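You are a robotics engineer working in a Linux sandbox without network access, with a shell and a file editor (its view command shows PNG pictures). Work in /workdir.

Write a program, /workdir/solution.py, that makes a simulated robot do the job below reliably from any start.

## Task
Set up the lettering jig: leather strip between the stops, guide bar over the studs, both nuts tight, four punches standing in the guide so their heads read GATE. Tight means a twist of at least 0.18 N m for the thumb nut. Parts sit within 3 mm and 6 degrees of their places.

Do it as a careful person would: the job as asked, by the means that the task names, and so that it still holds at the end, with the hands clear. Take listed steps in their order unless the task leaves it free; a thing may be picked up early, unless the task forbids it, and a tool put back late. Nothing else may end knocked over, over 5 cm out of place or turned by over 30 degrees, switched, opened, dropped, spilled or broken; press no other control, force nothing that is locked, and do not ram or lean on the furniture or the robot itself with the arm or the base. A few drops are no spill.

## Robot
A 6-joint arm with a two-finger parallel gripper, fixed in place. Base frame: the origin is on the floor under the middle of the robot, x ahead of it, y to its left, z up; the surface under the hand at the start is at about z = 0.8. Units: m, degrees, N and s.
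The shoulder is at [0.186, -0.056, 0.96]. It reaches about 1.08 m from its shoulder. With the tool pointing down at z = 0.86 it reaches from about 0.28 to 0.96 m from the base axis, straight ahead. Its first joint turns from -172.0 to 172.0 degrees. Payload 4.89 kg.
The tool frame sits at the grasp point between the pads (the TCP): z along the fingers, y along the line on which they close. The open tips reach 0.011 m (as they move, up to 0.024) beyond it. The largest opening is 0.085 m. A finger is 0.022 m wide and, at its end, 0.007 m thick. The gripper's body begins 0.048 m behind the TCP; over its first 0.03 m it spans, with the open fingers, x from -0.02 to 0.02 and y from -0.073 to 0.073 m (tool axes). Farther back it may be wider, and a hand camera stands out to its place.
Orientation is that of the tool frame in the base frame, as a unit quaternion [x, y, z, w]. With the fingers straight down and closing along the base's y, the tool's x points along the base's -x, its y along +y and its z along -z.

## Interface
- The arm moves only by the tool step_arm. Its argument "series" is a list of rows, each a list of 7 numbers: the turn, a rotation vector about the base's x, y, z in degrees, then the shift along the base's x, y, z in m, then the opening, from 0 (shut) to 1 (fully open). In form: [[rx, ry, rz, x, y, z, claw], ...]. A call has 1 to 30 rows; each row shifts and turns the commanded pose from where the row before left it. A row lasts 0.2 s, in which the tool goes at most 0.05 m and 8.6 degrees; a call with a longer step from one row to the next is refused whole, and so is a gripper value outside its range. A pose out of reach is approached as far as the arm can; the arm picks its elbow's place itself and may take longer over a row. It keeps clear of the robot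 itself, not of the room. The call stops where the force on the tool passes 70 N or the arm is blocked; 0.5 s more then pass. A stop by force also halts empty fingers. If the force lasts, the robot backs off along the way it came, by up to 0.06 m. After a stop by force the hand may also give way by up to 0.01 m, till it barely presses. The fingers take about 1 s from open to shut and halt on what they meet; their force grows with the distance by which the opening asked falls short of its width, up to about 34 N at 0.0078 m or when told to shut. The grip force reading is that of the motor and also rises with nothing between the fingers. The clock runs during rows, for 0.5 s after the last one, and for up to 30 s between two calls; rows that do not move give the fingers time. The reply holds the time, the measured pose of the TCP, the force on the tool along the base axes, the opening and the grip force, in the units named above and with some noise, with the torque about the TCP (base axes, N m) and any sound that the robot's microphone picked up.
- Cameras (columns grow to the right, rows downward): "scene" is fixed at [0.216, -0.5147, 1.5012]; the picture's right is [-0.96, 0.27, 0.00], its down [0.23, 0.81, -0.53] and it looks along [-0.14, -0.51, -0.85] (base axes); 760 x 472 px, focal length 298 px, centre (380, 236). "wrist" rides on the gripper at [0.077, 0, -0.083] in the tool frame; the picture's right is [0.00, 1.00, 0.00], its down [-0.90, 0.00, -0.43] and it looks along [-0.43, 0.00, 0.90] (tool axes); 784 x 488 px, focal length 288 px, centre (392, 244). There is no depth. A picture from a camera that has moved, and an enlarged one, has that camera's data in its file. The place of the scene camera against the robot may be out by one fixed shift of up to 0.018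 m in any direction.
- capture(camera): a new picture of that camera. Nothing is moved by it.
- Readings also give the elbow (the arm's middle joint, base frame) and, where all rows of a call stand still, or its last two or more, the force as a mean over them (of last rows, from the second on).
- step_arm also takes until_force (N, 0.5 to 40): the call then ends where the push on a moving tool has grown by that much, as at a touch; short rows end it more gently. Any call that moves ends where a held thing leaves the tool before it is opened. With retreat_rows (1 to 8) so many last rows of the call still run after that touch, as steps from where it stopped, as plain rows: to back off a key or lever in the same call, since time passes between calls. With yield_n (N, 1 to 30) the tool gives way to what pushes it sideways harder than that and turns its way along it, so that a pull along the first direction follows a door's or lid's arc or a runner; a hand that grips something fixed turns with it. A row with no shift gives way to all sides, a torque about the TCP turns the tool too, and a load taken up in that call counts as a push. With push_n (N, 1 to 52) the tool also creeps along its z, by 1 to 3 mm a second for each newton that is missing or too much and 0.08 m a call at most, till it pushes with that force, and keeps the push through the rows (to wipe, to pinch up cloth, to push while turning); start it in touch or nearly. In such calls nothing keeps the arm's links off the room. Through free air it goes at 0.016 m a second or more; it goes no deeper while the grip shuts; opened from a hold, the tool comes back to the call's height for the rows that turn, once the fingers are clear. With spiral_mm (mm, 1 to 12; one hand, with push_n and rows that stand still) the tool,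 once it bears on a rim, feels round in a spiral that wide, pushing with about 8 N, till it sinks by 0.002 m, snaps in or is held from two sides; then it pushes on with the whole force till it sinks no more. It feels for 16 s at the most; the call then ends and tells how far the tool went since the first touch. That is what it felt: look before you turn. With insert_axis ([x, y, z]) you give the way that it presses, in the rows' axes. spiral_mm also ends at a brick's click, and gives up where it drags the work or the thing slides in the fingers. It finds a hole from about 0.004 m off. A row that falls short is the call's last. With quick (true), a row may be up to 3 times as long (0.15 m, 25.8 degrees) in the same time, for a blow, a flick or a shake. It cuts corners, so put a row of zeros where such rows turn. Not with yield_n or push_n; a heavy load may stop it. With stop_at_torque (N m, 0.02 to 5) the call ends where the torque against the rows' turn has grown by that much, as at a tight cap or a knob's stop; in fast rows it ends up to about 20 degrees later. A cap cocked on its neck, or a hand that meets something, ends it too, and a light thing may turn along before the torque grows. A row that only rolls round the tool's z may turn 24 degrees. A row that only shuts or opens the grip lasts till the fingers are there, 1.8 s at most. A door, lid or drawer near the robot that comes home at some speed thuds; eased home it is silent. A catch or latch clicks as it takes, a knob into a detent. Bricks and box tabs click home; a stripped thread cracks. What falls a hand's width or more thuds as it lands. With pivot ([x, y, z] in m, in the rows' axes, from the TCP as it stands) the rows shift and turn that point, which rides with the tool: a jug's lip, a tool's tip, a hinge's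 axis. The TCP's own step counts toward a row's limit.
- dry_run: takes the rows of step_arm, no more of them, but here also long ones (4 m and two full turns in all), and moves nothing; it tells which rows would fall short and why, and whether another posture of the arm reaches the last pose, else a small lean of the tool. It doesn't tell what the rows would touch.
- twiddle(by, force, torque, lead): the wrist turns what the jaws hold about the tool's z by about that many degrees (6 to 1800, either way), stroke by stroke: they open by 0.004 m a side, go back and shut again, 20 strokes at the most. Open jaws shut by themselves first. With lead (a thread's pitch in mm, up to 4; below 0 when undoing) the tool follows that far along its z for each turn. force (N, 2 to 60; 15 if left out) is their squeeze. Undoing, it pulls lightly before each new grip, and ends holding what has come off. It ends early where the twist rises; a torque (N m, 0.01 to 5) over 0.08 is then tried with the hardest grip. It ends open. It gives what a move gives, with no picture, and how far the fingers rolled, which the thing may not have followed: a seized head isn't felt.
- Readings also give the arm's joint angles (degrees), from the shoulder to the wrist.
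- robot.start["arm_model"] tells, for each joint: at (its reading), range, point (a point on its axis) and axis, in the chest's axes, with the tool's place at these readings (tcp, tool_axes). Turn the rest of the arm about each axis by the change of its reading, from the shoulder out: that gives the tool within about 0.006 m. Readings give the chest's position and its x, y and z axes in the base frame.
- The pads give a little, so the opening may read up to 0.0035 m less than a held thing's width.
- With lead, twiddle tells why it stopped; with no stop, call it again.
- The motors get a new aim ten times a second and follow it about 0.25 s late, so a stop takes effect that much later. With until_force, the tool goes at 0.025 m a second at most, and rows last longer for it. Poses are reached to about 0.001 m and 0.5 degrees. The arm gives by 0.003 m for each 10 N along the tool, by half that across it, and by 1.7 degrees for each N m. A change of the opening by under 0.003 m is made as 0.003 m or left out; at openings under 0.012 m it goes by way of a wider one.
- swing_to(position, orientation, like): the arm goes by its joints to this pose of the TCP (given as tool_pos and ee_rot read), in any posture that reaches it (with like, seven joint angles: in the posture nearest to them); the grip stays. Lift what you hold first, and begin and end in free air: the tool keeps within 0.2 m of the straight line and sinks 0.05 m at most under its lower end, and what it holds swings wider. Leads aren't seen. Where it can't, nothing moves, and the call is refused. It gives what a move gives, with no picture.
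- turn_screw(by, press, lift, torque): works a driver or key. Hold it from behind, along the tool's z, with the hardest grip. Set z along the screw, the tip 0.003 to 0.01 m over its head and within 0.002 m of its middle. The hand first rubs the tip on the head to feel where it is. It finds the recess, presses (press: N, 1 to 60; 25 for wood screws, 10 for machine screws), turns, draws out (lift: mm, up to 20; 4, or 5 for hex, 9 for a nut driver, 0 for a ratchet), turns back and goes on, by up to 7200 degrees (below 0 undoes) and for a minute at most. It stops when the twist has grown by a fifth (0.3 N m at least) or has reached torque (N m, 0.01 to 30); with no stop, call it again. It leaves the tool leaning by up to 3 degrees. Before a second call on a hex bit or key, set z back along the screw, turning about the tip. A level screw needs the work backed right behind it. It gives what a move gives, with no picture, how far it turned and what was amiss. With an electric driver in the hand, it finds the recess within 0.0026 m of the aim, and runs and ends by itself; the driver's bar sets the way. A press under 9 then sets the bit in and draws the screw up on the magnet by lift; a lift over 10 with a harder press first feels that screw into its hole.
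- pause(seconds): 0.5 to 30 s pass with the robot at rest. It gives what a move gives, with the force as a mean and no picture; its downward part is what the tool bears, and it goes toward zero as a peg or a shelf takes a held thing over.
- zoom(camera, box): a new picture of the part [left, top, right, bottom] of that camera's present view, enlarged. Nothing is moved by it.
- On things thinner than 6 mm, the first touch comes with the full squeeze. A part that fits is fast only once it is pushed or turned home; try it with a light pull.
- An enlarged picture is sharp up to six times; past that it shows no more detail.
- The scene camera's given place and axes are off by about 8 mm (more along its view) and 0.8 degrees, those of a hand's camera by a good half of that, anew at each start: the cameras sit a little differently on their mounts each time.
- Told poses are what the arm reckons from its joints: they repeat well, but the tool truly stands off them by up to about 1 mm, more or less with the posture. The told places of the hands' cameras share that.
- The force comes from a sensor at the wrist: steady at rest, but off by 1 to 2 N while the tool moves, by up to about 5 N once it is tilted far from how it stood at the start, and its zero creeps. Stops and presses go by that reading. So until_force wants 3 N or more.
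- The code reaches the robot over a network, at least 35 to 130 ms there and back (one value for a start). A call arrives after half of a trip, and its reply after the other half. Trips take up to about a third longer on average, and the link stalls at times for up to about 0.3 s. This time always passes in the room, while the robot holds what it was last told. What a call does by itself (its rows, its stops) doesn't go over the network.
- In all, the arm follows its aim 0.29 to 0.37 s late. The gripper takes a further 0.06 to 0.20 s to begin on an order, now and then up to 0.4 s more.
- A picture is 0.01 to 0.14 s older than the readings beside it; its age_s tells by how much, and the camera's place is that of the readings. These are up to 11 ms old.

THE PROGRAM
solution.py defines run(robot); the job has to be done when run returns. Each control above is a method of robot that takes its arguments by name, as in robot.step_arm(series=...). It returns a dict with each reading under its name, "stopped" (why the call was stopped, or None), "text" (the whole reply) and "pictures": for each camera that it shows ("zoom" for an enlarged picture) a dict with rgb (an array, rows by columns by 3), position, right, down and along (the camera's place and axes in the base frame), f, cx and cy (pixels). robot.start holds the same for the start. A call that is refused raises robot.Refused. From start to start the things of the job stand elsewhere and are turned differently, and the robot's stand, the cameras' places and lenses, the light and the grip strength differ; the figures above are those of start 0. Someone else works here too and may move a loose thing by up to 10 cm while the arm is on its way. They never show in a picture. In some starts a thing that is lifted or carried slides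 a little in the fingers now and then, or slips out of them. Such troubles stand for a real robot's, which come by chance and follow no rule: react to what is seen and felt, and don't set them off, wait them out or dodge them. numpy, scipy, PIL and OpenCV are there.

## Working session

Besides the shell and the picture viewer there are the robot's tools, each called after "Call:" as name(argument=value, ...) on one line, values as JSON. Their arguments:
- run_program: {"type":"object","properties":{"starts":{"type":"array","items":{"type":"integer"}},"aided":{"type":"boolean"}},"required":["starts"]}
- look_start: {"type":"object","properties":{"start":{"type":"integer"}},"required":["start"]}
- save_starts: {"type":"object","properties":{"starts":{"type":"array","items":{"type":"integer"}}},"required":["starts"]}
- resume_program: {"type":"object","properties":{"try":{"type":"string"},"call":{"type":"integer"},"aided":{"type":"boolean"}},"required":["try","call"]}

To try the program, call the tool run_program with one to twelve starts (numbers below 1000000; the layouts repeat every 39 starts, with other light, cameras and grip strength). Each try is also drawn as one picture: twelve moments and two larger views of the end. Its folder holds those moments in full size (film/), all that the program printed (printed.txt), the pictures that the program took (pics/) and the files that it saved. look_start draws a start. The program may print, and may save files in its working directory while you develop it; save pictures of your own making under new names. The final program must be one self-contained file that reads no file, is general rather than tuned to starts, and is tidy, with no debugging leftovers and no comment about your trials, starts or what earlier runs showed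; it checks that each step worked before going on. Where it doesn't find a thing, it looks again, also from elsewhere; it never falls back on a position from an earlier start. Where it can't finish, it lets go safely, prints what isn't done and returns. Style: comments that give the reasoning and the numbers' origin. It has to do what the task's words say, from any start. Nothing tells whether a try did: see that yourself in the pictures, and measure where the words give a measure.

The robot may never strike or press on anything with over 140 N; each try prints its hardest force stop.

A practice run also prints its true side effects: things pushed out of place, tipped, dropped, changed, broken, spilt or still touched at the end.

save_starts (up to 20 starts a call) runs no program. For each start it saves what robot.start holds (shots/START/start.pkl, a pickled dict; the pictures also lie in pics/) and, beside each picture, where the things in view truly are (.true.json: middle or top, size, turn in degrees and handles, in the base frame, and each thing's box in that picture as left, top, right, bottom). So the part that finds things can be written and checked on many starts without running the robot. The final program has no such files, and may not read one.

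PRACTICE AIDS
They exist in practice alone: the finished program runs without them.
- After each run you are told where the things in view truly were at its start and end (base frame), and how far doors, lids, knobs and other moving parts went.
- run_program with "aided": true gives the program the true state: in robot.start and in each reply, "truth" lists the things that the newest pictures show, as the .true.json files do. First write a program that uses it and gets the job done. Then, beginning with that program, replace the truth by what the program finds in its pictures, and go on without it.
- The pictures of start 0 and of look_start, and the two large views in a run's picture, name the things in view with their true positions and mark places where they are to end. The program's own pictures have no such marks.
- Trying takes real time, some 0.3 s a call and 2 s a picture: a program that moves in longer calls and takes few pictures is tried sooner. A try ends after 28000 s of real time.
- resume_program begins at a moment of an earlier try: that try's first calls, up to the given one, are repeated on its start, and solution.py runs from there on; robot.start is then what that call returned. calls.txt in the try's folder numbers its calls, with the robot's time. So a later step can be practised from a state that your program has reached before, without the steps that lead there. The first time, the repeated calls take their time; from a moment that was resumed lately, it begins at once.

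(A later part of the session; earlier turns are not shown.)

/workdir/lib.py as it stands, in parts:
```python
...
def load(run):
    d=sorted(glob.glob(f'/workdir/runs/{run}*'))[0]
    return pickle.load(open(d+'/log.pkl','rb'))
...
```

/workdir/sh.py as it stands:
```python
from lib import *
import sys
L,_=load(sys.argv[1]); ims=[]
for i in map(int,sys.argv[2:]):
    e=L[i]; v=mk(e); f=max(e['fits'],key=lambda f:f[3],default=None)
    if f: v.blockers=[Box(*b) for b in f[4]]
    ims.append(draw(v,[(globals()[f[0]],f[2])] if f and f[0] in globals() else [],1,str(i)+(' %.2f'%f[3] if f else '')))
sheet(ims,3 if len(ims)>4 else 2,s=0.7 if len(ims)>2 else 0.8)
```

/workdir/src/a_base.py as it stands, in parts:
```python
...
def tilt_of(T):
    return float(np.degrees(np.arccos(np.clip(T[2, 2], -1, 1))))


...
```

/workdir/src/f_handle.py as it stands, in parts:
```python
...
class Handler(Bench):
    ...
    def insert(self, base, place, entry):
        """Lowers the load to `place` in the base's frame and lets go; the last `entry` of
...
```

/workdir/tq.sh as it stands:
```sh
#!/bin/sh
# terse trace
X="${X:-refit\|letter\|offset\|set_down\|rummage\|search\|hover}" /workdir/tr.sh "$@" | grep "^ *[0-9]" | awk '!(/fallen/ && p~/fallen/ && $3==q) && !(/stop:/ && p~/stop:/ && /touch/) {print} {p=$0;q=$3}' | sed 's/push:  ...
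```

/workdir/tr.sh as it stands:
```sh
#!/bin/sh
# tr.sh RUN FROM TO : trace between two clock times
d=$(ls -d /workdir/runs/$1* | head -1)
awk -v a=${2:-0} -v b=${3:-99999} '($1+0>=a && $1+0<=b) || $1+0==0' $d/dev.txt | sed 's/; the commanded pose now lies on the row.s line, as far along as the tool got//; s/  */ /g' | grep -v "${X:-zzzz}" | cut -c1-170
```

```bash
cd /workdir && cat > /tmp/q.py <<'E'
import sys; sys.path.insert(0,'/workdir')
from lib import *
L,_=load('035_start77')
for i in (159,160,161,162,166):
    print(i, (L[i]['pose'][:3,3]*1e3).round(1), L[i]['opening'])
    for t in L[i]['truth']:
        if 'rack' in t['name'] or 'punch' in t['name']: print('   ',t['name'],t['centre'],t['yaw'],t['tilt'])
print([ (round(f[3],2), round(tilt_of(f[2]))) for f in L[160]['fits']])
E
python3 /tmp/q.py; cat src/b_parts.py
```

```text
159 [ 615.7 -416.9  931.3] 0.0852
    letter punch [0.61, -0.414, 0.835] 145.0 0
    letter punch [0.637, -0.375, 0.835] 145.0 0
    letter punch [0.65, -0.442, 0.835] 145.0 0
    letter punch [0.677, -0.402, 0.835] 145.0 0
    punch rack [0.643, -0.408, 0.81] 145.0 0
160 [ 609.4 -414.4  895.7] 0.014
    letter punch [0.611, -0.416, 0.844] 145.0 0
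    letter punch [0.637, -0.375, 0.835] 145.0 0
    letter punch [0.65, -0.442, 0.835] 145.0 0
    letter punch [0.677, -0.402, 0.835] 145.0 0
    punch rack [0.643, -0.408, 0.81] 145.0 0
161 [ 490.6 -409.7  865.8] 0.0144
    letter punch [0.502, -0.41, 0.836] 174.0 54
    letter punch [0.508, -0.359, 0.835] 173.0 54
    letter punch [0.54, -0.412, 0.866] 173.0 54
    letter punch [0.545, -0.364, 0.866] 173.0 54
    punch rack [0.544, -0.388, 0.834] 173.0 39
162 [ 449.7 -519.2  931.7] 0.0852
    letter punch [0.547, -0.411, 0.835] 173.0 15
    letter punch [0.552, -0.363, 0.835] 173.0 15
    letter punch [0.594, -0.416, 0.835] 173.0 15
    letter punch [0.6, -0.369, 0.835] 173.0 15
    punch rack [0.568, -0.39, 0.81] 173.0 0
166 [ 423.9 -451.3 1063.8] 0.0852
    letter punch [0.547, -0.411, 0.835] 173.0 15
    letter punch [0.552, -0.363, 0.835] 173.0 15
    letter punch [0.594, -0.416, 0.835] 173.0 15
    letter punch [0.6, -0.369, 0.835] 173.0 15
    punch rack [0.568, -0.39, 0.81] 173.0 0
[(0.44, 0), (0.44, 0), (0.5, 1), (0.54, 1), (0.5, 1), (0.39, 1), (0.51, 1), (0.36, 1), (0.5, 2), (0.43, 1), (0.43, 4), (0.49, 7), (0.48, 5), (0.4, 6), (0.4, 5), (0.5, 5), (0.52, 6), (0.44, 8), (0.5, 7), (0.44, 5), (0.48, 4), (0.58, 4), (0.54, 6), (0.49, 6), (0.53, 6), (0.42, 7), (0.67, 5), (0.63, 8), (0.58, 14), (0.5, 11), (0.48, 13), (0.37, 13), (0.44, 13), (0.43, 13), (0.45, 13), (0.49, 15), (0.53, 15), (0.39, 15), (0.55, 17), (0.52, 15), (0.65, 15), (0.66, 12), (0.63, 16), (0.61, 14), (0.57, 15), (0.6, 16), (0.69, 78), (0.73, 79), (0.59, 79), (0.55, 81), (0.74, 80), (0.74, 80), (0.54, 81), (0.47, 81), (0.58, 81), (0.62, 71), (0.71, 70), (0.71, 71), (0.77, 70), (0.68, 69), (0.69, 69), (0.56, 70), (0.64, 69), (0.48, 71), (0.78, 61), (0.58, 60), (0.59, 61), (0.7, 60), (0.77, 61), (0.56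, 59), (0.49, 62), (0.54, 62), (0.53, 60), (0.55, 53), (0.6, 52), (0.47, 50), (0.68, 55), (0.4, 49), (0.56, 49), (0.47, 52), (0.31, 51), (0.47, 50), (0.59, 40), (0.6, 39), (0.65, 40), (-0.09, 41), (0.32, 41), (0.34, 40), (0.56, 41), (0.54, 41), (0.42, 39), (0.46, 28), (0.5, 28), (0.44, 26), (0.46, 31), (0.3, 29), (0.35, 28), (0.31, 28), (0.31, 28), (0.4, 28), (0.58, 18), (0.3, 19), (0.57, 18), (0.49, 19), (0.57, 19), (0.36, 18), (0.51, 21), (0.56, 20), (0.52, 17), (0.35, 8), (0.49, 9), (0.46, 8), (0.4, 10), (0.39, 9), (0.51, 9), (0.51, 10), (0.44, 10), (0.5, 10), (0.44, 0), (0.5, 1), (0.54, 1), (0.5, 1), (0.39, 1), (0.51, 1), (0.36, 1), (0.5, 2), (0.43, 1), (0.37, 10), (0.49, 11), (0.55, 12), (0.64, 12), (0.51, 10), (0.58, 10), (0.66, 9), (0.45, 12), (0.63, 8), (0.61, 24), (0.59, 19), (0.66, 21), (0.51, 20), (0.61, 22), (0.67, 21), (0.53, 21), (0.39, 21), (0.53, 18), (0.54, 32), (0.69, 30), (0.39, 30), (0.65, 30), (0.66, 28), (0.7, 31), (0.56, 29), (0.59, 30), (0.39, 30), (0.37, 41), (0.51, 42), (0.37, 40), (0.78, 40), (0.34, 41), (0.53, 42), (0.49, 42), (0.36, 40), (0.39, 40), (0.59, 49), (0.7, 50), (0.74, 50), (0.8, 51), (0.68, 52), (0.69, 49), (0.58, 49), (0.42, 50), (0.43, 50), (0.57, 59), (0.69, 62), (0.7, 60), (0.73, 61), (0.69, 63), (0.7, 58), (0.61, 59), (0.61, 59), (0.42, 60), (0.68, 68), (0.71, 68), (0.73, 68), (0.63, 68), (0.61, 68), (0.74, 68), (0.58, 69), (0.6, 68), (0.6, 70), (0.32, 79), (0.48, 80), (0.25, 80), (0.55, 79), (0.36, 78), (0.42, 80), (0.44, 81), (0.44, 75), (0.3, 79)]


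# ---------------------------------------------------------------- the parts
# Sizes in mm, measured in enlarged pictures from several sides. A part's frame sits
# in the middle of its underside, x along its length (a punch: along the letter's line).

PLATE = (95, 32, 15)            # half length, half width, top; it stands on 3 mm feet
STOP_TOP = 18.2                 # the brass stops leave a pocket of 108 x 34
STUD_X, STUD_TOP = 74, 53
STRIP = (52.5, 15.5, 4)
BAR = (90, 15, 18)
SOCKETS, SOCKET = (-39, -13, 13, 39), 7.5   # middles and half width of the square holes
NUT_R, NUT_TOP = 14, 16                     # a knurled wheel ...
HUB_R, NUT_HUB = 7.5, 5.5                   # ... on a narrower hub
PUNCH, DIE = (7, 7, 60), 2.2    # it ends in a narrower die
RACK_FLOOR = 5                  # the punches stand this high in their rack
BAR_SEAT = PLATE[2] + STRIP[2]  # the bar clamps the strip


def line(a, b, step=3.0):
    """Points and directions (rows of six) along an edge, short of its corners."""
    a, b = np.array(a, float), np.array(b, float)
    n = max(int(np.linalg.norm(b - a) / step), 1)
    along = 0.04 + 0.92 * (np.arange(n)[:, None] + 0.5) / n
    return np.hstack([a + (b - a) * along, np.tile(unit(b - a), (n, 1))])


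def arc(centre, radius, n, first=0.0, span=360.0):
    a = np.radians(first + span * (np.arange(n) + 0.5) / n)
    out = np.column_stack([np.cos(a), np.sin(a), 0 * a])
    return np.hstack([np.array(centre) + radius * out, np.cross([0, 0, 1], out)])


def rectangle(x0, x1, y0, y1, z, step=3.0):
    corners = [(x0, y0, z), (x1, y0, z), (x1, y1, z), (x0, y1, z)]
    return np.vstack([line(corners[k], corners[(k + 1) % 4], step) for k in range(4)])


def facing(outline, eye):
    """Where the wall under a counter-clockwise outline is turned to the eye."""
    return (np.cross(outline[:, 3:], [0, 0, 1]) * (eye - outline[:, :3])).sum(1) > 0


def lowered(outline, z):
    outline = outline.copy()
    outline[:, 2] = z
    return outline


def block_edges(half_x, half_y, top, eye, step, inner=True, foot=0.0, rounding=0.0):
    """A block's outline as the eye sees it and, with `inner`, the edges within that."""
    lo, hi = np.array([-half_x, -half_y, foot], float), np.array([half_x, half_y, top], float)
    found = [np.zeros((0, 6))]
    for axis in range(3):
        across = [k for k in range(3) if k != axis]
        for signs in itertools.product((-1, 1), repeat=2):
            out = np.zeros(3)
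            out[across] = signs
            a = np.where(out > 0, hi, lo)
            faces = sum((eye[k] - a[k]) * out[k] > 0 for k in across)
            if faces == 1 or (faces == 2 and inner):
                edge = line(a, np.where(np.arange(3) == axis, hi, a), step)
                if faces == 1:      # a rounded edge shows a little inside the sharp one
                    side = unit(np.cross(edge[:, :3] - eye, edge[:, 3:]))
                    edge[:, :3] += rounding * (side * np.sign(side @ out)[:, None] - out)
                found.append(edge)
    return np.vstack(found)


def flanks(x, radius, z0, z1, eye, step=2.0):
    """The two sides of an upright cylinder at (x, 0), as the eye sees them."""
    centre = np.array([x, 0.0, 0.0])
    out = unit((eye - centre) * [1, 1, 0])
    back = min(radius / np.linalg.norm((eye - centre)[:2]), 1.0)
    side = np.cross([0, 0, 1], out) * np.sqrt(1 - back ** 2)
    feet = [centre + radius * (back * out + s * side) for s in (1, -1)]
    return np.vstack([line(p + [0, 0, z0], p + [0, 0, z1], step) for p in feet])


def stop_outlines():
    """Top edges of the two U-shaped stops: an end bar and two short side bars each."""
    parts = []
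    for s in (1, -1):
        parts.append(rectangle(*sorted((54 * s, 59 * s)), -20.5, 20.5, STOP_TOP, 2.0))
        for t in (1, -1):
            side = rectangle(*sorted((38 * s, 54 * s)), *sorted((17 * t, 20.5 * t)), STOP_TOP, 2.0)
            parts.append(side[np.abs(side[:, 0]) < 53.9])
    edges = np.vstack(parts)
    joint = (np.abs(np.abs(edges[:, 0]) - 54) < 0.1) & (np.abs(edges[:, 1]) > 16.5)
    return edges[~joint]


def strip_outline(corner=6.0):
    x, y, z = STRIP[0] - corner, STRIP[1] - corner, STRIP[2]
    parts = [line((-x, -STRIP[1], z), (x, -STRIP[1], z), 2.0),
             line((STRIP[0], -y, z), (STRIP[0], y, z), 1.0),
             line((x, STRIP[1], z), (-x, STRIP[1], z), 2.0),
             line((-STRIP[0], y, z), (-STRIP[0], -y, z), 1.0)]
    for k, (sx, sy) in enumerate(((1, 1), (-1, 1), (-1, -1), (1, -1))):
        parts.append(arc((sx * x, sy * y, z), corner, 5, 90 * k, 90))
    return np.vstack(parts)


STOPS = stop_outlines()
STRIP_TOP = strip_outline()
BAR_HOLES = np.vstack(
    [rectangle(x - SOCKET, x + SOCKET, -SOCKET, SOCKET, BAR[2], 2.0) for x in SOCKETS]
    + [arc((x, 0, BAR[2]), 3.8, 20) for x in (-STUD_X, STUD_X)])
NUT_BORE = arc((0, 0, NUT_TOP), 3.3, 32)
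NUT_RIM = arc((0, 0, NUT_TOP - 0.4), NUT_R - 0.2, 64)
HUB_RIM = arc((0, 0, 0.2), HUB_R - 0.2, 32)
LABEL = rectangle(-6.4, 6.4, -6.4, 6.4, PUNCH[2], 1.0)     # white, on the punch's head


def jig_edges(eye):
    # Brass mirrors the dark plate, so only the stops' far edges are sure to show.
    return np.vstack(
        [block_edges(*PLATE, eye, 3.0, inner=False, foot=3, rounding=1.0),
         STOPS[~facing(STOPS, eye)]]
        + [flanks(x, 3.0, PLATE[2] + 3, STUD_TOP - 2, eye) for x in (-STUD_X, STUD_X)])


def strip_edges(eye):
    near = facing(STRIP_TOP, eye) == (eye[2] > 0)
    return np.vstack([STRIP_TOP[~near], lowered(STRIP_TOP[near], 0)])


def strip_top_edges(eye):
    return STRIP_TOP


def bar_edges(eye):
    holes = lowered(BAR_HOLES, BAR[2] * (eye[2] > 0))
    return np.vstack([block_edges(*BAR, eye, 3.0)] + [holes] * int(abs(unit(eye)[2]) > 0.2))


def nut_edges(eye):
    near = facing(NUT_RIM, eye)
    sides = flanks(0, NUT_R, NUT_HUB, NUT_TOP, eye)
    if eye[2] > NUT_TOP / 2:
        return np.vstack([sides, NUT_BORE, NUT_RIM[~near], lowered(NUT_RIM[near], NUT_HUB)])
    return np.vstack([sides, lowered(NUT_BORE, 0), HUB_RIM, NUT_RIM[near],
                      lowered(NUT_RIM[~near], NUT_HUB)])


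def label_edges(eye):
    return LABEL


def punch_edges(eye):
    return block_edges(*PUNCH, eye, 1.2, foot=DIE, rounding=0.3)


# ---------------------------------------------------------------- fitting edges

Fit = namedtuple("Fit", "pose support seen")
ON_DESK = (0, 0, 5, 10, 10, 0)      # freedom of a pose: degrees about, mm along x, y, z
ANYHOW = (8, 8, 8, 4, 4, 4)


def contrast(step):
    """A change of hue counts more than one of brightness: shadows and grain have little."""
    return np.linalg.norm(step + 1.5 * (step - step.mean(-1, keepdims=True)), axis=-1)


def in_picture(view, T, edges):
    """Pixel, direction and normal of a model's edge points at pose T."""
    pixel = view.project(carry(T, edges[:, :3] * MM))
    along = unit(view.project(carry(T, (edges[:, :3] + 0.1 * edges[:, 3:]) * MM)) - pixel + 1e-12)
    return pixel, along, along[:, ::-1] * [-1, 1]


def trace(view, T, model, reach):
    """Looks for the model's edges within `reach` mm of where pose T puts them.

    Gives the model's points that are in sight, the edge found for each (a pixel and a
    normal) and whether there was one.
    """
    edges = model(carry(inv(T), view.eye) / MM)
    edges = edges[view.sees(carry(T, edges[:, :3] * MM))]
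    local = edges[:, :3] * MM
    if not len(local):
        return local, np.zeros((0, 2)), np.zeros((0, 2)), np.zeros(0, bool)
    pixel, along, normal = in_picture(view, T, edges)
    span = max(reach * MM / view.pixel_size(carry(T, local.mean(0))), 1.5)
    offsets = np.arange(-np.ceil(span) - 1, np.ceil(span) + 1.1, 0.5)
    across = pixel[:, None] + normal[:, None] * offsets[None, :, None]
    profile = np.mean([view.sample(across + k * along[:, None]) for k in (-2, 0, 2)], 0)
    slope = contrast(profile[:, 2:] - profile[:, :-2])
    before, here, after = slope[:, :-2], slope[:, 1:-1], slope[:, 2:]
    offsets = offsets[2:-2]
    merit = np.sqrt(here) * np.exp(-0.5 * (offsets / span) ** 2)
    merit *= (here >= before) & (here > after) & (here > 4.0)
    best = np.arange(len(local)), merit.argmax(1)
    bend = np.minimum(before[best] - 2 * here[best] + after[best], -1e-6)
    offset = offsets[best[1]] + np.clip(0.25 * (before[best] - after[best]) / bend, -0.3, 0.3)
    return local, pixel + normal * offset[:, None], normal, merit[best] > 0


def solve(residuals, start, freedom, scale):
    """Robust least squares; `freedom` is how far each value may stray from zero."""
    x, freedom = np.array(start, float), np.array(freedom, float)
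    free = np.flatnonzero(freedom)
    for _ in range(4):
        r = residuals(x) / scale
        slopes = np.column_stack(
            [(residuals(x + 0.01 * (np.arange(len(x)) == k)) / scale - r) / 0.01 for k in free])
        # Neighbouring points of an edge err alike: ten count as one against `freedom`.
        weighted = slopes.T * (0.1 / (1 + r ** 2))
        prior = 1 / freedom[free] ** 2
        x[free] -= np.linalg.solve(weighted @ slopes + np.diag(prior),
                                   weighted @ r + prior * x[free])
    return x


def misfit(view, T, traced):
    """Distances (mm) between the model's points at pose T and the edges found for them."""
    local, pixel, normal, found = traced
    if not found.any():
        return np.zeros(0)
    world = carry(T, local[found])
    depth = np.linalg.norm(world - view.eye, axis=1)
    return ((view.project(world) - pixel[found]) * normal[found]).sum(1) * depth / view.f / MM


def support(views, model, T):
    """How clearly (0 to 1) the model's edges show at pose T, and how many points are in sight.

    Edges along the part and across it count half each: wood grain runs only one way.
    """
    marks, ways = [], []
    for view in views:
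        edges = model(carry(inv(T), view.eye) / MM)
        edges = edges[view.sees(carry(T, edges[:, :3] * MM))]
        if not len(edges):
            continue
        pixel, along, normal = in_picture(view, T, edges)
        near = max(0.5 * MM / view.pixel_size(T[:3, 3]), 1.0)
        spots = pixel[:, None] + normal[:, None] * np.linspace(-near, near, 5)[None, :, None]
        over, on = (contrast(view.sample(spots + d[:, None]) - view.sample(spots - d[:, None])) ** 2
                    for d in (1.5 * normal, 1.5 * along))
        # A step of 12 grey levels counts half.
        marks += list(((over - on) / (over + on + 12.0 ** 2)).max(1))
        ways += list(np.abs(edges[:, 3:]) > 0.7)
    if len(marks) < 16:
        return 0.0, 0
    marks, lengthwise = np.array(marks), max(np.transpose(ways), key=sum)
    halves = [marks[half].mean() for half in (lengthwise, ~lengthwise) if half.sum() >= 8]
    return float(np.mean(halves)), len(marks)


def refine(views, model, guess, freedom=ON_DESK, reaches=(3, 2, 1.2, 0.7, 0.5)):
    """Moves the guessed pose until the model's edges lie on those in the views.

    Gives that pose with its support.
    """
    x = np.zeros(6)
    for reach in reaches:
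        traces = [trace(v, guess @ nudge(x), model, reach) for v in views]
        if sum(t[3].sum() for t in traces) < 8:
            return Fit(guess, 0.0, 0)
        x = solve(lambda x: np.hstack([misfit(v, guess @ nudge(x), t)
                                       for v, t in zip(views, traces)]),
                  x, freedom, reach / 3)
    T = guess @ nudge(x)
    return Fit(T, *support(views, model, T))


def best_fit(views, model, starts, freedom=ANYHOW):
    return max((refine(views, model, T, freedom) for T in starts), key=lambda fit: fit.support)


def edge_directions(rgb, half):
    """Edge strength (0 to 1) times doubled direction; `half` grey levels a pixel count half."""
    rgb = rgb + 1.5 * (rgb - rgb.mean(2, keepdims=True))
    gx, gy = (cv2.Sobel(rgb, cv2.CV_32F, *d, scale=1 / 8) for d in ((1, 0), (0, 1)))
    xx, yy, xy = (gx * gx).sum(2), (gy * gy).sum(2), (gx * gy).sum(2)
    return np.dstack([xx - yy, 2 * xy]) / (xx + yy + half ** 2)[..., None]


def edge_field(view, centre, z, half, cell):
    """The edge directions in the picture laid flat on the level z."""
    steps = np.arange(-int(half / cell), int(half / cell) + 1) * cell
    x, y = np.meshgrid(centre[0] + steps, centre[1] + steps)
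    pixels = view.project(np.dstack([x, y, np.full_like(x, z)]))
    shrink = cell / view.pixel_size(np.array([centre[0], centre[1], z]))
    source = cv2.GaussianBlur(view.rgb, (0, 0), max(0.5 * shrink, 0.5))
    plan = cv2.remap(source, np.clip(pixels, -9, 9999).astype(np.float32), None,
                     cv2.INTER_LINEAR, borderMode=cv2.BORDER_REPLICATE)
    return (edge_directions(plan, 8.0) * view.inside(pixels)[..., None]).astype(np.float32), steps


def candidates(view, outline, base, centre, radius, yaws, cell, count=1):
    """The best places within `radius` of `centre` for a level outline, as (score, pose).

    `base` is the height of the part's underside. Turns are tried one by one, shifts all
    at once by correlation with the picture's edge directions.
    """
    extent = np.linalg.norm(outline[:, :2], axis=1).max() * MM
    rim = int(extent / cell) + 2
    field, steps = edge_field(view, centre, base + outline[:, 2].mean() * MM,
                              radius + (rim + 1) * cell, cell)
    steps = steps[rim:-rim]
    best = np.full((len(steps), len(steps)), -1.0, np.float32)
    best_yaw = np.zeros_like(best)
    for yaw in yaws:
        cells = np.rint(carry(turn(rz=yaw), outline[:, :3]) * MM / cell).astype(int) + rim
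        doubled = 2 * (np.arctan2(outline[:, 4], outline[:, 3]) + np.radians(yaw + 90))
        pattern = np.zeros((2 * rim + 1, 2 * rim + 1, 2), np.float32)
        np.add.at(pattern, (cells[:, 1], cells[:, 0]),
                  np.column_stack([np.cos(doubled), np.sin(doubled)]) / len(outline))
        score = cv2.matchTemplate(field, pattern, cv2.TM_CCORR)
        best_yaw[score > best] = yaw
        best = np.maximum(best, score)
    found = []
    for _ in range(count):
        row, column = np.unravel_index(best.argmax(), best.shape)
        at = (centre[0] + steps[column], centre[1] + steps[row], base)
        found.append((float(best[row, column]), flat(at, best_yaw[row, column])))
        cv2.circle(best, (int(column), int(row)), int(min(extent, 0.02) / cell), -1.0, -1)
    return found


def fit_mount(views, model, singles):
    """The camera's error on its mount, from views of one standing part from all sides.

    `singles` holds the part's pose as each view alone has it. Gives the error, the part's
    pose and the median misfit (mm).
    """
    x, guess = np.zeros(12), flat((*singles[0][:2, 3], DESK), yaw_of(singles[0]))

    def apply(x):
        for view in views:
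            view.camera = view.told @ nudge(x[:6])
        return guess @ nudge(x[6:])

    def residuals(x):
        T = apply(x)
        return np.hstack([misfit(v, T, t) for v, t in zip(views, traces)])

    traces = [trace(view, single, model, 0.7) for view, single in zip(views, singles)]
    freedom = (1.5, 1.5, 1.5, 8, 8, 8) + ON_DESK
    for scale in (5, 1, 0.3):
        x = solve(residuals, x, freedom, scale)
    for reach in (1.0, 0.7):
        T = apply(x)
        traces = [trace(v, T, model, reach) for v in views]
        x = solve(residuals, x, freedom, reach / 3)
    return nudge(x[:6]), apply(x), float(np.median(np.abs(residuals(x))))
```

```bash
cd /workdir && cat lib.py | head -60; grep -h " held " runs/03[2-5]*/dev.txt | awk '{print $NF}' | sort -n | awk '{a[NR]=$1} END{print NR; for(p=1;p<=20;p++) printf "%s ", a[int(NR*p/100)+1]; print ""}'; grep " held " runs/03[45]*/dev.txt | awk '{f=$(NF-1); gsub(/[\[\]]/,"",f); if (f<0.8) print}' | sed 's/runs.//; s/.dev.txt://; s/  */ /g' | head -70
```

```text
import glob,os,pickle
from PIL import Image, ImageDraw
for f in sorted(glob.glob('/workdir/src/[a-y]_*.py')): exec(compile(open(f).read(),f,'exec'))
np.set_printoptions(suppress=True, linewidth=220, precision=2)
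def ps(T): return f"[{T[0,3]*1e3:.1f} {T[1,3]*1e3:.1f} {T[2,3]*1e3:.1f} yaw {yaw_of(T):.2f} tilt {tilt_of(T):.2f}]"
def pv(T): return str(np.r_[Rotation.from_matrix(T[:3,:3]).as_rotvec(degrees=True),T[:3,3]*1e3].round(2))
def load(run):
    d=sorted(glob.glob(f'/workdir/runs/{run}*'))[0]
    return pickle.load(open(d+'/log.pkl','rb'))
def mk(e,mount=None):
    p=dict(e['pic']); p['rgb']=cv2.imdecode(p['rgb'],1)
    return View(p,e['mount'] if mount is None else mount,[Box(*b) for b in e['blockers']])
def draw(v,items=(),s=1,text='',boxes=()):
    im=cv2.resize(v.rgb.clip(0,255).astype(np.uint8),None,fx=s,fy=s,interpolation=cv2.INTER_CUBIC)
    cols=[(255,0,0),(0,255,0),(255,0,255),(0,255,255)]
    for k,(model,T) in enumerate(items):
        e=model(carry(inv(T),v.eye)/MM) if callable(model) else model; W=carry(T,e[:,:3]*MM); W=W[v.sees(W)]
        for a in v.project(W): cv2.circle(im,(int(round((a[0]+.5)*s-.5)),int(round((a[1]+.5)*s-.5))),1,cols[k%4],-1)
    for b in boxes:
        c=np.array(list(itertools.product(*zip(b.lo,b.hi)))); h=cv2.convexHull((v.project(carry(b.pose,c))*s).clip(-5000,5000).astype(np.int32)); cv2.polylines(im,[h],True,(0,255,255),1)
    cv2.putText(im,text,(4,14),0,.45,(255,255,0),1)
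    return im
def sheet(ims,cols=2,out='/workdir/v/a.png',s=1):
    ims=[cv2.resize(i,None,fx=s,fy=s,interpolation=cv2.INTER_AREA) for i in ims]
    h=max(i.shape[0] for i in ims);w=max(i.shape[1] for i in ims)
    M=np.zeros((h*((len(ims)+cols-1)//cols),w*cols,3),np.uint8)
    for k,i in enumerate(ims): M[k//cols*h:k//cols*h+i.shape[0],k%cols*w:k%cols*w+i.shape[1]]=i
    Image.fromarray(M).save(out)
496
one one w0.0 w0.0 w0.0 w0.0 w0.0 w0.0 w26.0 w27.6 w30.0 0.75 0.78 0.79 0.8 0.8 0.81 0.82 0.82 0.83 
034_start10 944.8 held 97 [ -0.2 -83.7 -0.1 37.9 0. -19.3] [0.46] 0.81
034_start10 957.4 held 98 [ -0.1 -143.9 -0.2 17.9 -0.2 4.2] [0.17] 0.73
034_start10 963.2 held 99 [ -0.5 -138.5 0.2 13.7 -0.3 -6.3] [0.73] 0.8
034_start101047.3 stop: r6: the held thing left the tool [376.5 556.0 854.3 y-90.0 t179.8] [-0.3, 0.0, -0.5] w0.0
034_start101283.0 held 177 [ 0.4 14.3 0. -16.6 0.7 -52.6] [0.68] 0.78
034_start64 343.0 stop: r12: the held thing left the tool [489.3 -664.8 881.1 y111.5 t179.7] [-1.0, 1.1, 0.1] w0.0
034_start64 937.0 held 93 [ 0. -11.1 -0. 5.8 -0. -58. ] [0.71] 0.89
034_start66 68.8 stop: r22: the held thing left the tool [581.6 -515.7 891.9 y-172.5 t179.6] [-0.2, -0.1, 0.0] w0.0
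034_start69 171.9 stop: r5: it sank and bears again, or is held from two sides [438.3 -622.3 872.6 y110.6 t179.8] [-0.2, 0.5, 0.6] w26.0
034_start71 188.4 stop: r5: it sank and bears again, or is held from two sides [391.0 -467.2 872.1 y111.9 t179.7] [0.7, 0.2, 0.4] w27.6
034_start74 871.7 held 88 [ -0.1 -4.6 0. 3.1 0.3 -56.1] [0.79] 0.89
034_start74 880.0 stop: r5: it sank and bears again, or is held from two sides [631.1 -518.6 874.4 y-165.8 t175.7] [-0.3, -0.1, 0.6] w14.0
034_start88 329.7 stop: r5: it sank and bears again, or is held from two sides [477.5 414.0 870.8 y-148.6 t179.2] [-0.4, 0.8, 0.4] w28.0
035_start10 277.0 held 62 [ 23.1 -175.2 -0.4 0.3 0.5 -7.7] [0.78] 0.79
035_start10 316.3 held 67 [ -0.1 146.8 0.2 -3.3 0.4 -15.1] [0.78] 0.79
035_start10 485.7 held 99 [ 0. -176.9 -0.4 0.3 0.3 -7.4] [0.78] 0.79
035_start10 491.7 held 100 [ 0. -176.9 -0.2 0.7 0.3 -7.8] [0.76] 0.77
035_start10 828.5 held 168 [-64.1 77.6 77.2 -0.4 -30.5 -13.4] [0.63] 0.85
035_start101278.8 stop: r9: the held thing left the tool [411.5 528.2 888.6 y159.2 t179.6] [-0.6, 0.5, -1.1] w0.0
035_start127 249.9 stop: r6: the held thing left the tool [395.1 465.6 861.2 y-128.8 t179.8] [0.7, -0.1, -0.8] w0.0
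035_start127 307.4 stop: r6: the held thing left the tool [354.0 492.8 864.7 y-46.9 t179.7] [1.0, 0.6, 0.0] w0.0
035_start127 620.9 stop: r5: the held thing left the tool [426.6 430.7 861.7 y-179.7 t179.5] [0.7, 0.1, 0.0] w0.0
035_start1271017.8 held 206 [ 0.1 53.9 -0. -28.9 0. -51.3] [0.75] 0.95
035_start1271182.1 stop: r6: the held thing left the tool [368.7 550.7 856.5 y140.0 t179.7] [0.5, 0.3, 0.0] w0.0
035_start1271264.6 stop: r16: the held thing left the tool [376.2 464.3 860.1 y-96.9 t178.0] [0.5, 0.6, 0.7] w0.0
035_start1271431.9 held 290 [ 0.1 -0.4 -0. 0.7 0.2 -58.4] [0.76] 0.92
035_start64 60.1 held 21 [ -0.1 0.4 -0. 0.3 0.5 -23.4] [0.75] 0.75
035_start64 345.8 stop: r10: the held thing left the tool [487.7 -680.5 886.5 y112.8 t179.2] [-0.3, 1.5, 0.0] w0.0
035_start64 454.1 held 85 [ -0.1 147.3 0.4 -3.5 0.5 -16.7] [0.78] 0.83
035_start64 751.4 stop: r9: the held thing left the tool [294.7 -643.8 858.9 y95.6 t179.6] [-0.8, 1.4, 0.4] w0.0
035_start64 820.1 stop: r10: the held thing left the tool [216.1 -632.8 856.1 y59.8 t177.3] [0.1, 1.4, 0.4] w0.0
035_start641032.4 stop: r5: the held thing left the tool [713.0 -662.8 897.7 y153.7 t169.6] [0.2, 1.3, -0.1] w0.0
035_start641096.3 stop: r5: the held thing left the tool [714.6 -661.7 896.9 y153.5 t170.1] [0.1, 1.0, 0.1] w0.0
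035_start66 67.6 held 24 [ 0. 0.1 0.2 0.4 0.1 -24. ] [0.76] 0.76
035_start66 332.9 stop: r5: the held thing left the tool [529.5 -663.6 866.1 y90.4 t179.9] [0.4, 0.3, -0.5] w0.0
035_start66 718.5 stop: r6: the held thing left the tool [300.9 -454.8 859.0 y176.6 t145.1] [0.6, 0.5, -1.5] w0.0
035_start66 978.1 held 207 [ -0. 0. 0. -0.8 0.1 -56. ] [0.79] 0.81
035_start75 129.9 stop: r5: it sank and bears again, or is held from two sides [644.5 -584.1 855.6 y-178.1 t179.1] [-0.1, -1.7, -1.4] w30.0
035_start75 286.7 held 65 [-173.1 -46.3 4.6 0.9 0. -7.9] [0.76] 0.77
035_start75 508.6 held 105 [ -0. -0.2 -0. 0.6 0. -55.8] [0.74] 0.76
035_start76 275.7 stop: r5: it sank and bears again, or is held from two sides [650.5 -440.5 872.5 y132.5 t178.5] [0.2, -0.3, 0.2] w26.0
035_start77 143.4 stop: r6: the held thing left the tool [465.9 -418.1 859.7 y161.4 t179.9] [0.0, 0.6, -0.6] w0.0
035_start77 385.0 held 92 [-140.8 -108.2 3.5 0.3 0.3 -8.6] [0.79] 0.8
035_start77 771.8 stop: r5: it sank and bears again, or is held from two sides [540.3 -521.8 873.3 y121.9 t179.7] [-0.1, 0.4, 0.4] w27.6
035_start77 800.9 held 160 [ -0. -50.8 -0.1 24.1 -0.3 -43. ] [0.44] 0.8
035_start77 809.1 held 161 [ -0. -50.8 -0.1 24.1 -0.3 -43. ] [0.0] 0.59
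035_start771130.1 stop: r5: the held thing left the tool [425.7 -391.7 855.9 y-179.6 t124.9] [1.7, 1.4, 0.4] w0.0
035_start93 154.8 stop: r8: the held thing left the tool [434.5 -544.9 900.5 y102.1 t180.0] [1.2, 0.4, -0.2] w0.0
035_start93 215.1 held 53 [ 23.1 -175.6 -0.1 0.9 -0. -8. ] [0.79] 0.79
035_start93 457.2 held 91 [179.9 0. -4.5 1.1 -0.1 -8.3] [0.77] 0.78
035_start93 464.6 held 92 [179.9 0. -4.7 1.2 -0.1 -8.2] [0.77] 0.78
035_start931033.2 held 208 [ 65. 0.6 -167.7 16.9 -0.1 -52.7] [0.73] 0.95
035_start931384.1 stop: r5: it sank and bears again, or is held from two sides [489.5 -528.2 872.9 y-2.4 t179.5] [0.3, -0.5, 0.6] w14.1
```

```bash
cd /workdir && ./tq.sh 034_start10 925 1000; cat > /tmp/q.py <<'E'
import sys; sys.path.insert(0,'/workdir')
from lib import *
L,_=load('034_start10')
for i in (96,97,98,99,100):
    print(i, (L[i]['pose'][:3,3]*1e3).round(1), L[i]['opening'],[(t['centre'],t['tilt']) for t in L[i]['truth'] if 'rack' in t['name'] or 'punch' in t['name']])
E
python3 /tmp/q.py; python3 sh.py 034_start10 97 98 99 177
```

```text
 926.0 meas [95, 96] PUNCH OK [513.0 688.4 804.7 y-103.8 t0.0] s0.99 96 d0.9
 937.6 took T [ 0. -0. 0. -0.3 0. -55.7] w14.1 [ 47.29 -28.86 90. ] 14+12 l0 T0 
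 943.8 stop: r3: touch [485.0 474.2 947.1 y-96.3 t179.7] [-0.5, -0.1, -1.4] w14.1
 944.8 held 97 [ -0.2 -83.7 -0.1 37.9 0. -19.3] [0.46] 0.81
 953.1 stop: r16: the arm was blocked (forearm on something outside) [479.1 459.5 894.9 y-92.2 t103.3] [3.5, -1.6, -2.3] w14.1
 956.4 stop: r2: the arm was blocked (forearm on something outside) [482.7 458.0 936.9 y-97.2 t96.2] [3.6, -1.4, -2.6] w14.1
 957.4 held 98 [ -0.1 -143.9 -0.2 17.9 -0.2 4.2] [0.17] 0.73
 957.4 !! the bar is no longer where it was [483.1 458.0 943.5 y-97.7 t96.3]
 957.4 > park [482.2 451.9 926.1 y-95.6 t60.1]
 961.7 stop: r3: the arm was blocked (forearm on something outside) [482.5 458.0 936.6 y-97.2 t96.2] [3.8, -0.7, -2.0] w14.1
 961.7 !! the arm was stopped (stopped in row 3: the arm was blocked (forearm on something outside); the commanded pose is now the meas
 961.7 > park [481.7 452.0 919.2 y-95.6 t60.1]
 963.2 held 99 [ -0.5 -138.5 0.2 13.7 -0.3 -6.3] [0.73] 0.8
 969.5 held 100 [ -0.3 -138.5 0.1 14.5 -0.3 -5.3] [0.82] 0.82
 974.8 stop: r18: touch [376.7 513.9 825.6 y-89.9 t139.3] [1.0, 0.0, -0.8] w14.1
 975.9 > let_go [376.3 506.2 812.2 y89.1 t97.8]
 984.7 meas [101, 102] JIG OK [484.8 487.1 799.6 y84.4 t0.0] s0.90 344 d0.1
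 988.9 meas [103, 104] PUNCH OK [488.9 526.0 818.8 y-96.0 t0.0] s0.99 96 d0.7
 992.6 meas [105, 106] PUNCH OK [486.6 499.2 818.2 y-96.0 t0.0] s0.99 96 d0.1
 996.7 meas [107, 108] BAR OK [485.1 486.6 818.1 y84.0 t0.0] s0.92 457 d0.2
 996.7 == stand_punch T
96 [518.8 690.8 931.7] 0.0853 [([0.489, 0.526, 0.849], 0), ([0.486, 0.5, 0.849], 0), ([0.513, 0.689, 0.835], 0), ([0.466, 0.701, 0.835], 0), ([0.484, 0.672, 0.81], 0)]
97 [484.6 474.4 955.4] 0.0141 [([0.489, 0.527, 0.849], 0), ([0.486, 0.5, 0.849], 0), ([0.487, 0.496, 0.914], 46), ([0.463, 0.665, 0.835], 15), ([0.475, 0.639, 0.81], 0)]
98 [483.1 458.  943.5] 0.0141 [([0.489, 0.527, 0.849], 0), ([0.486, 0.5, 0.849], 0), ([0.488, 0.501, 0.961], 130), ([0.463, 0.665, 0.835], 15), ([0.475, 0.639, 0.81], 0)]
99 [482.3 457.9 937.1] 0.0141 [([0.489, 0.527, 0.849], 0), ([0.486, 0.5, 0.849], 0), ([0.487, 0.501, 0.954], 130), ([0.463, 0.665, 0.835], 15), ([0.475, 0.639, 0.81], 0)]
100 [376.1 513.2 854.7] 0.0141 [([0.489, 0.527, 0.849], 0), ([0.486, 0.5, 0.849], 0), ([0.376, 0.557, 0.837], 87), ([0.463, 0.665, 0.835], 15), ([0.475, 0.639, 0.81], 0)]
```

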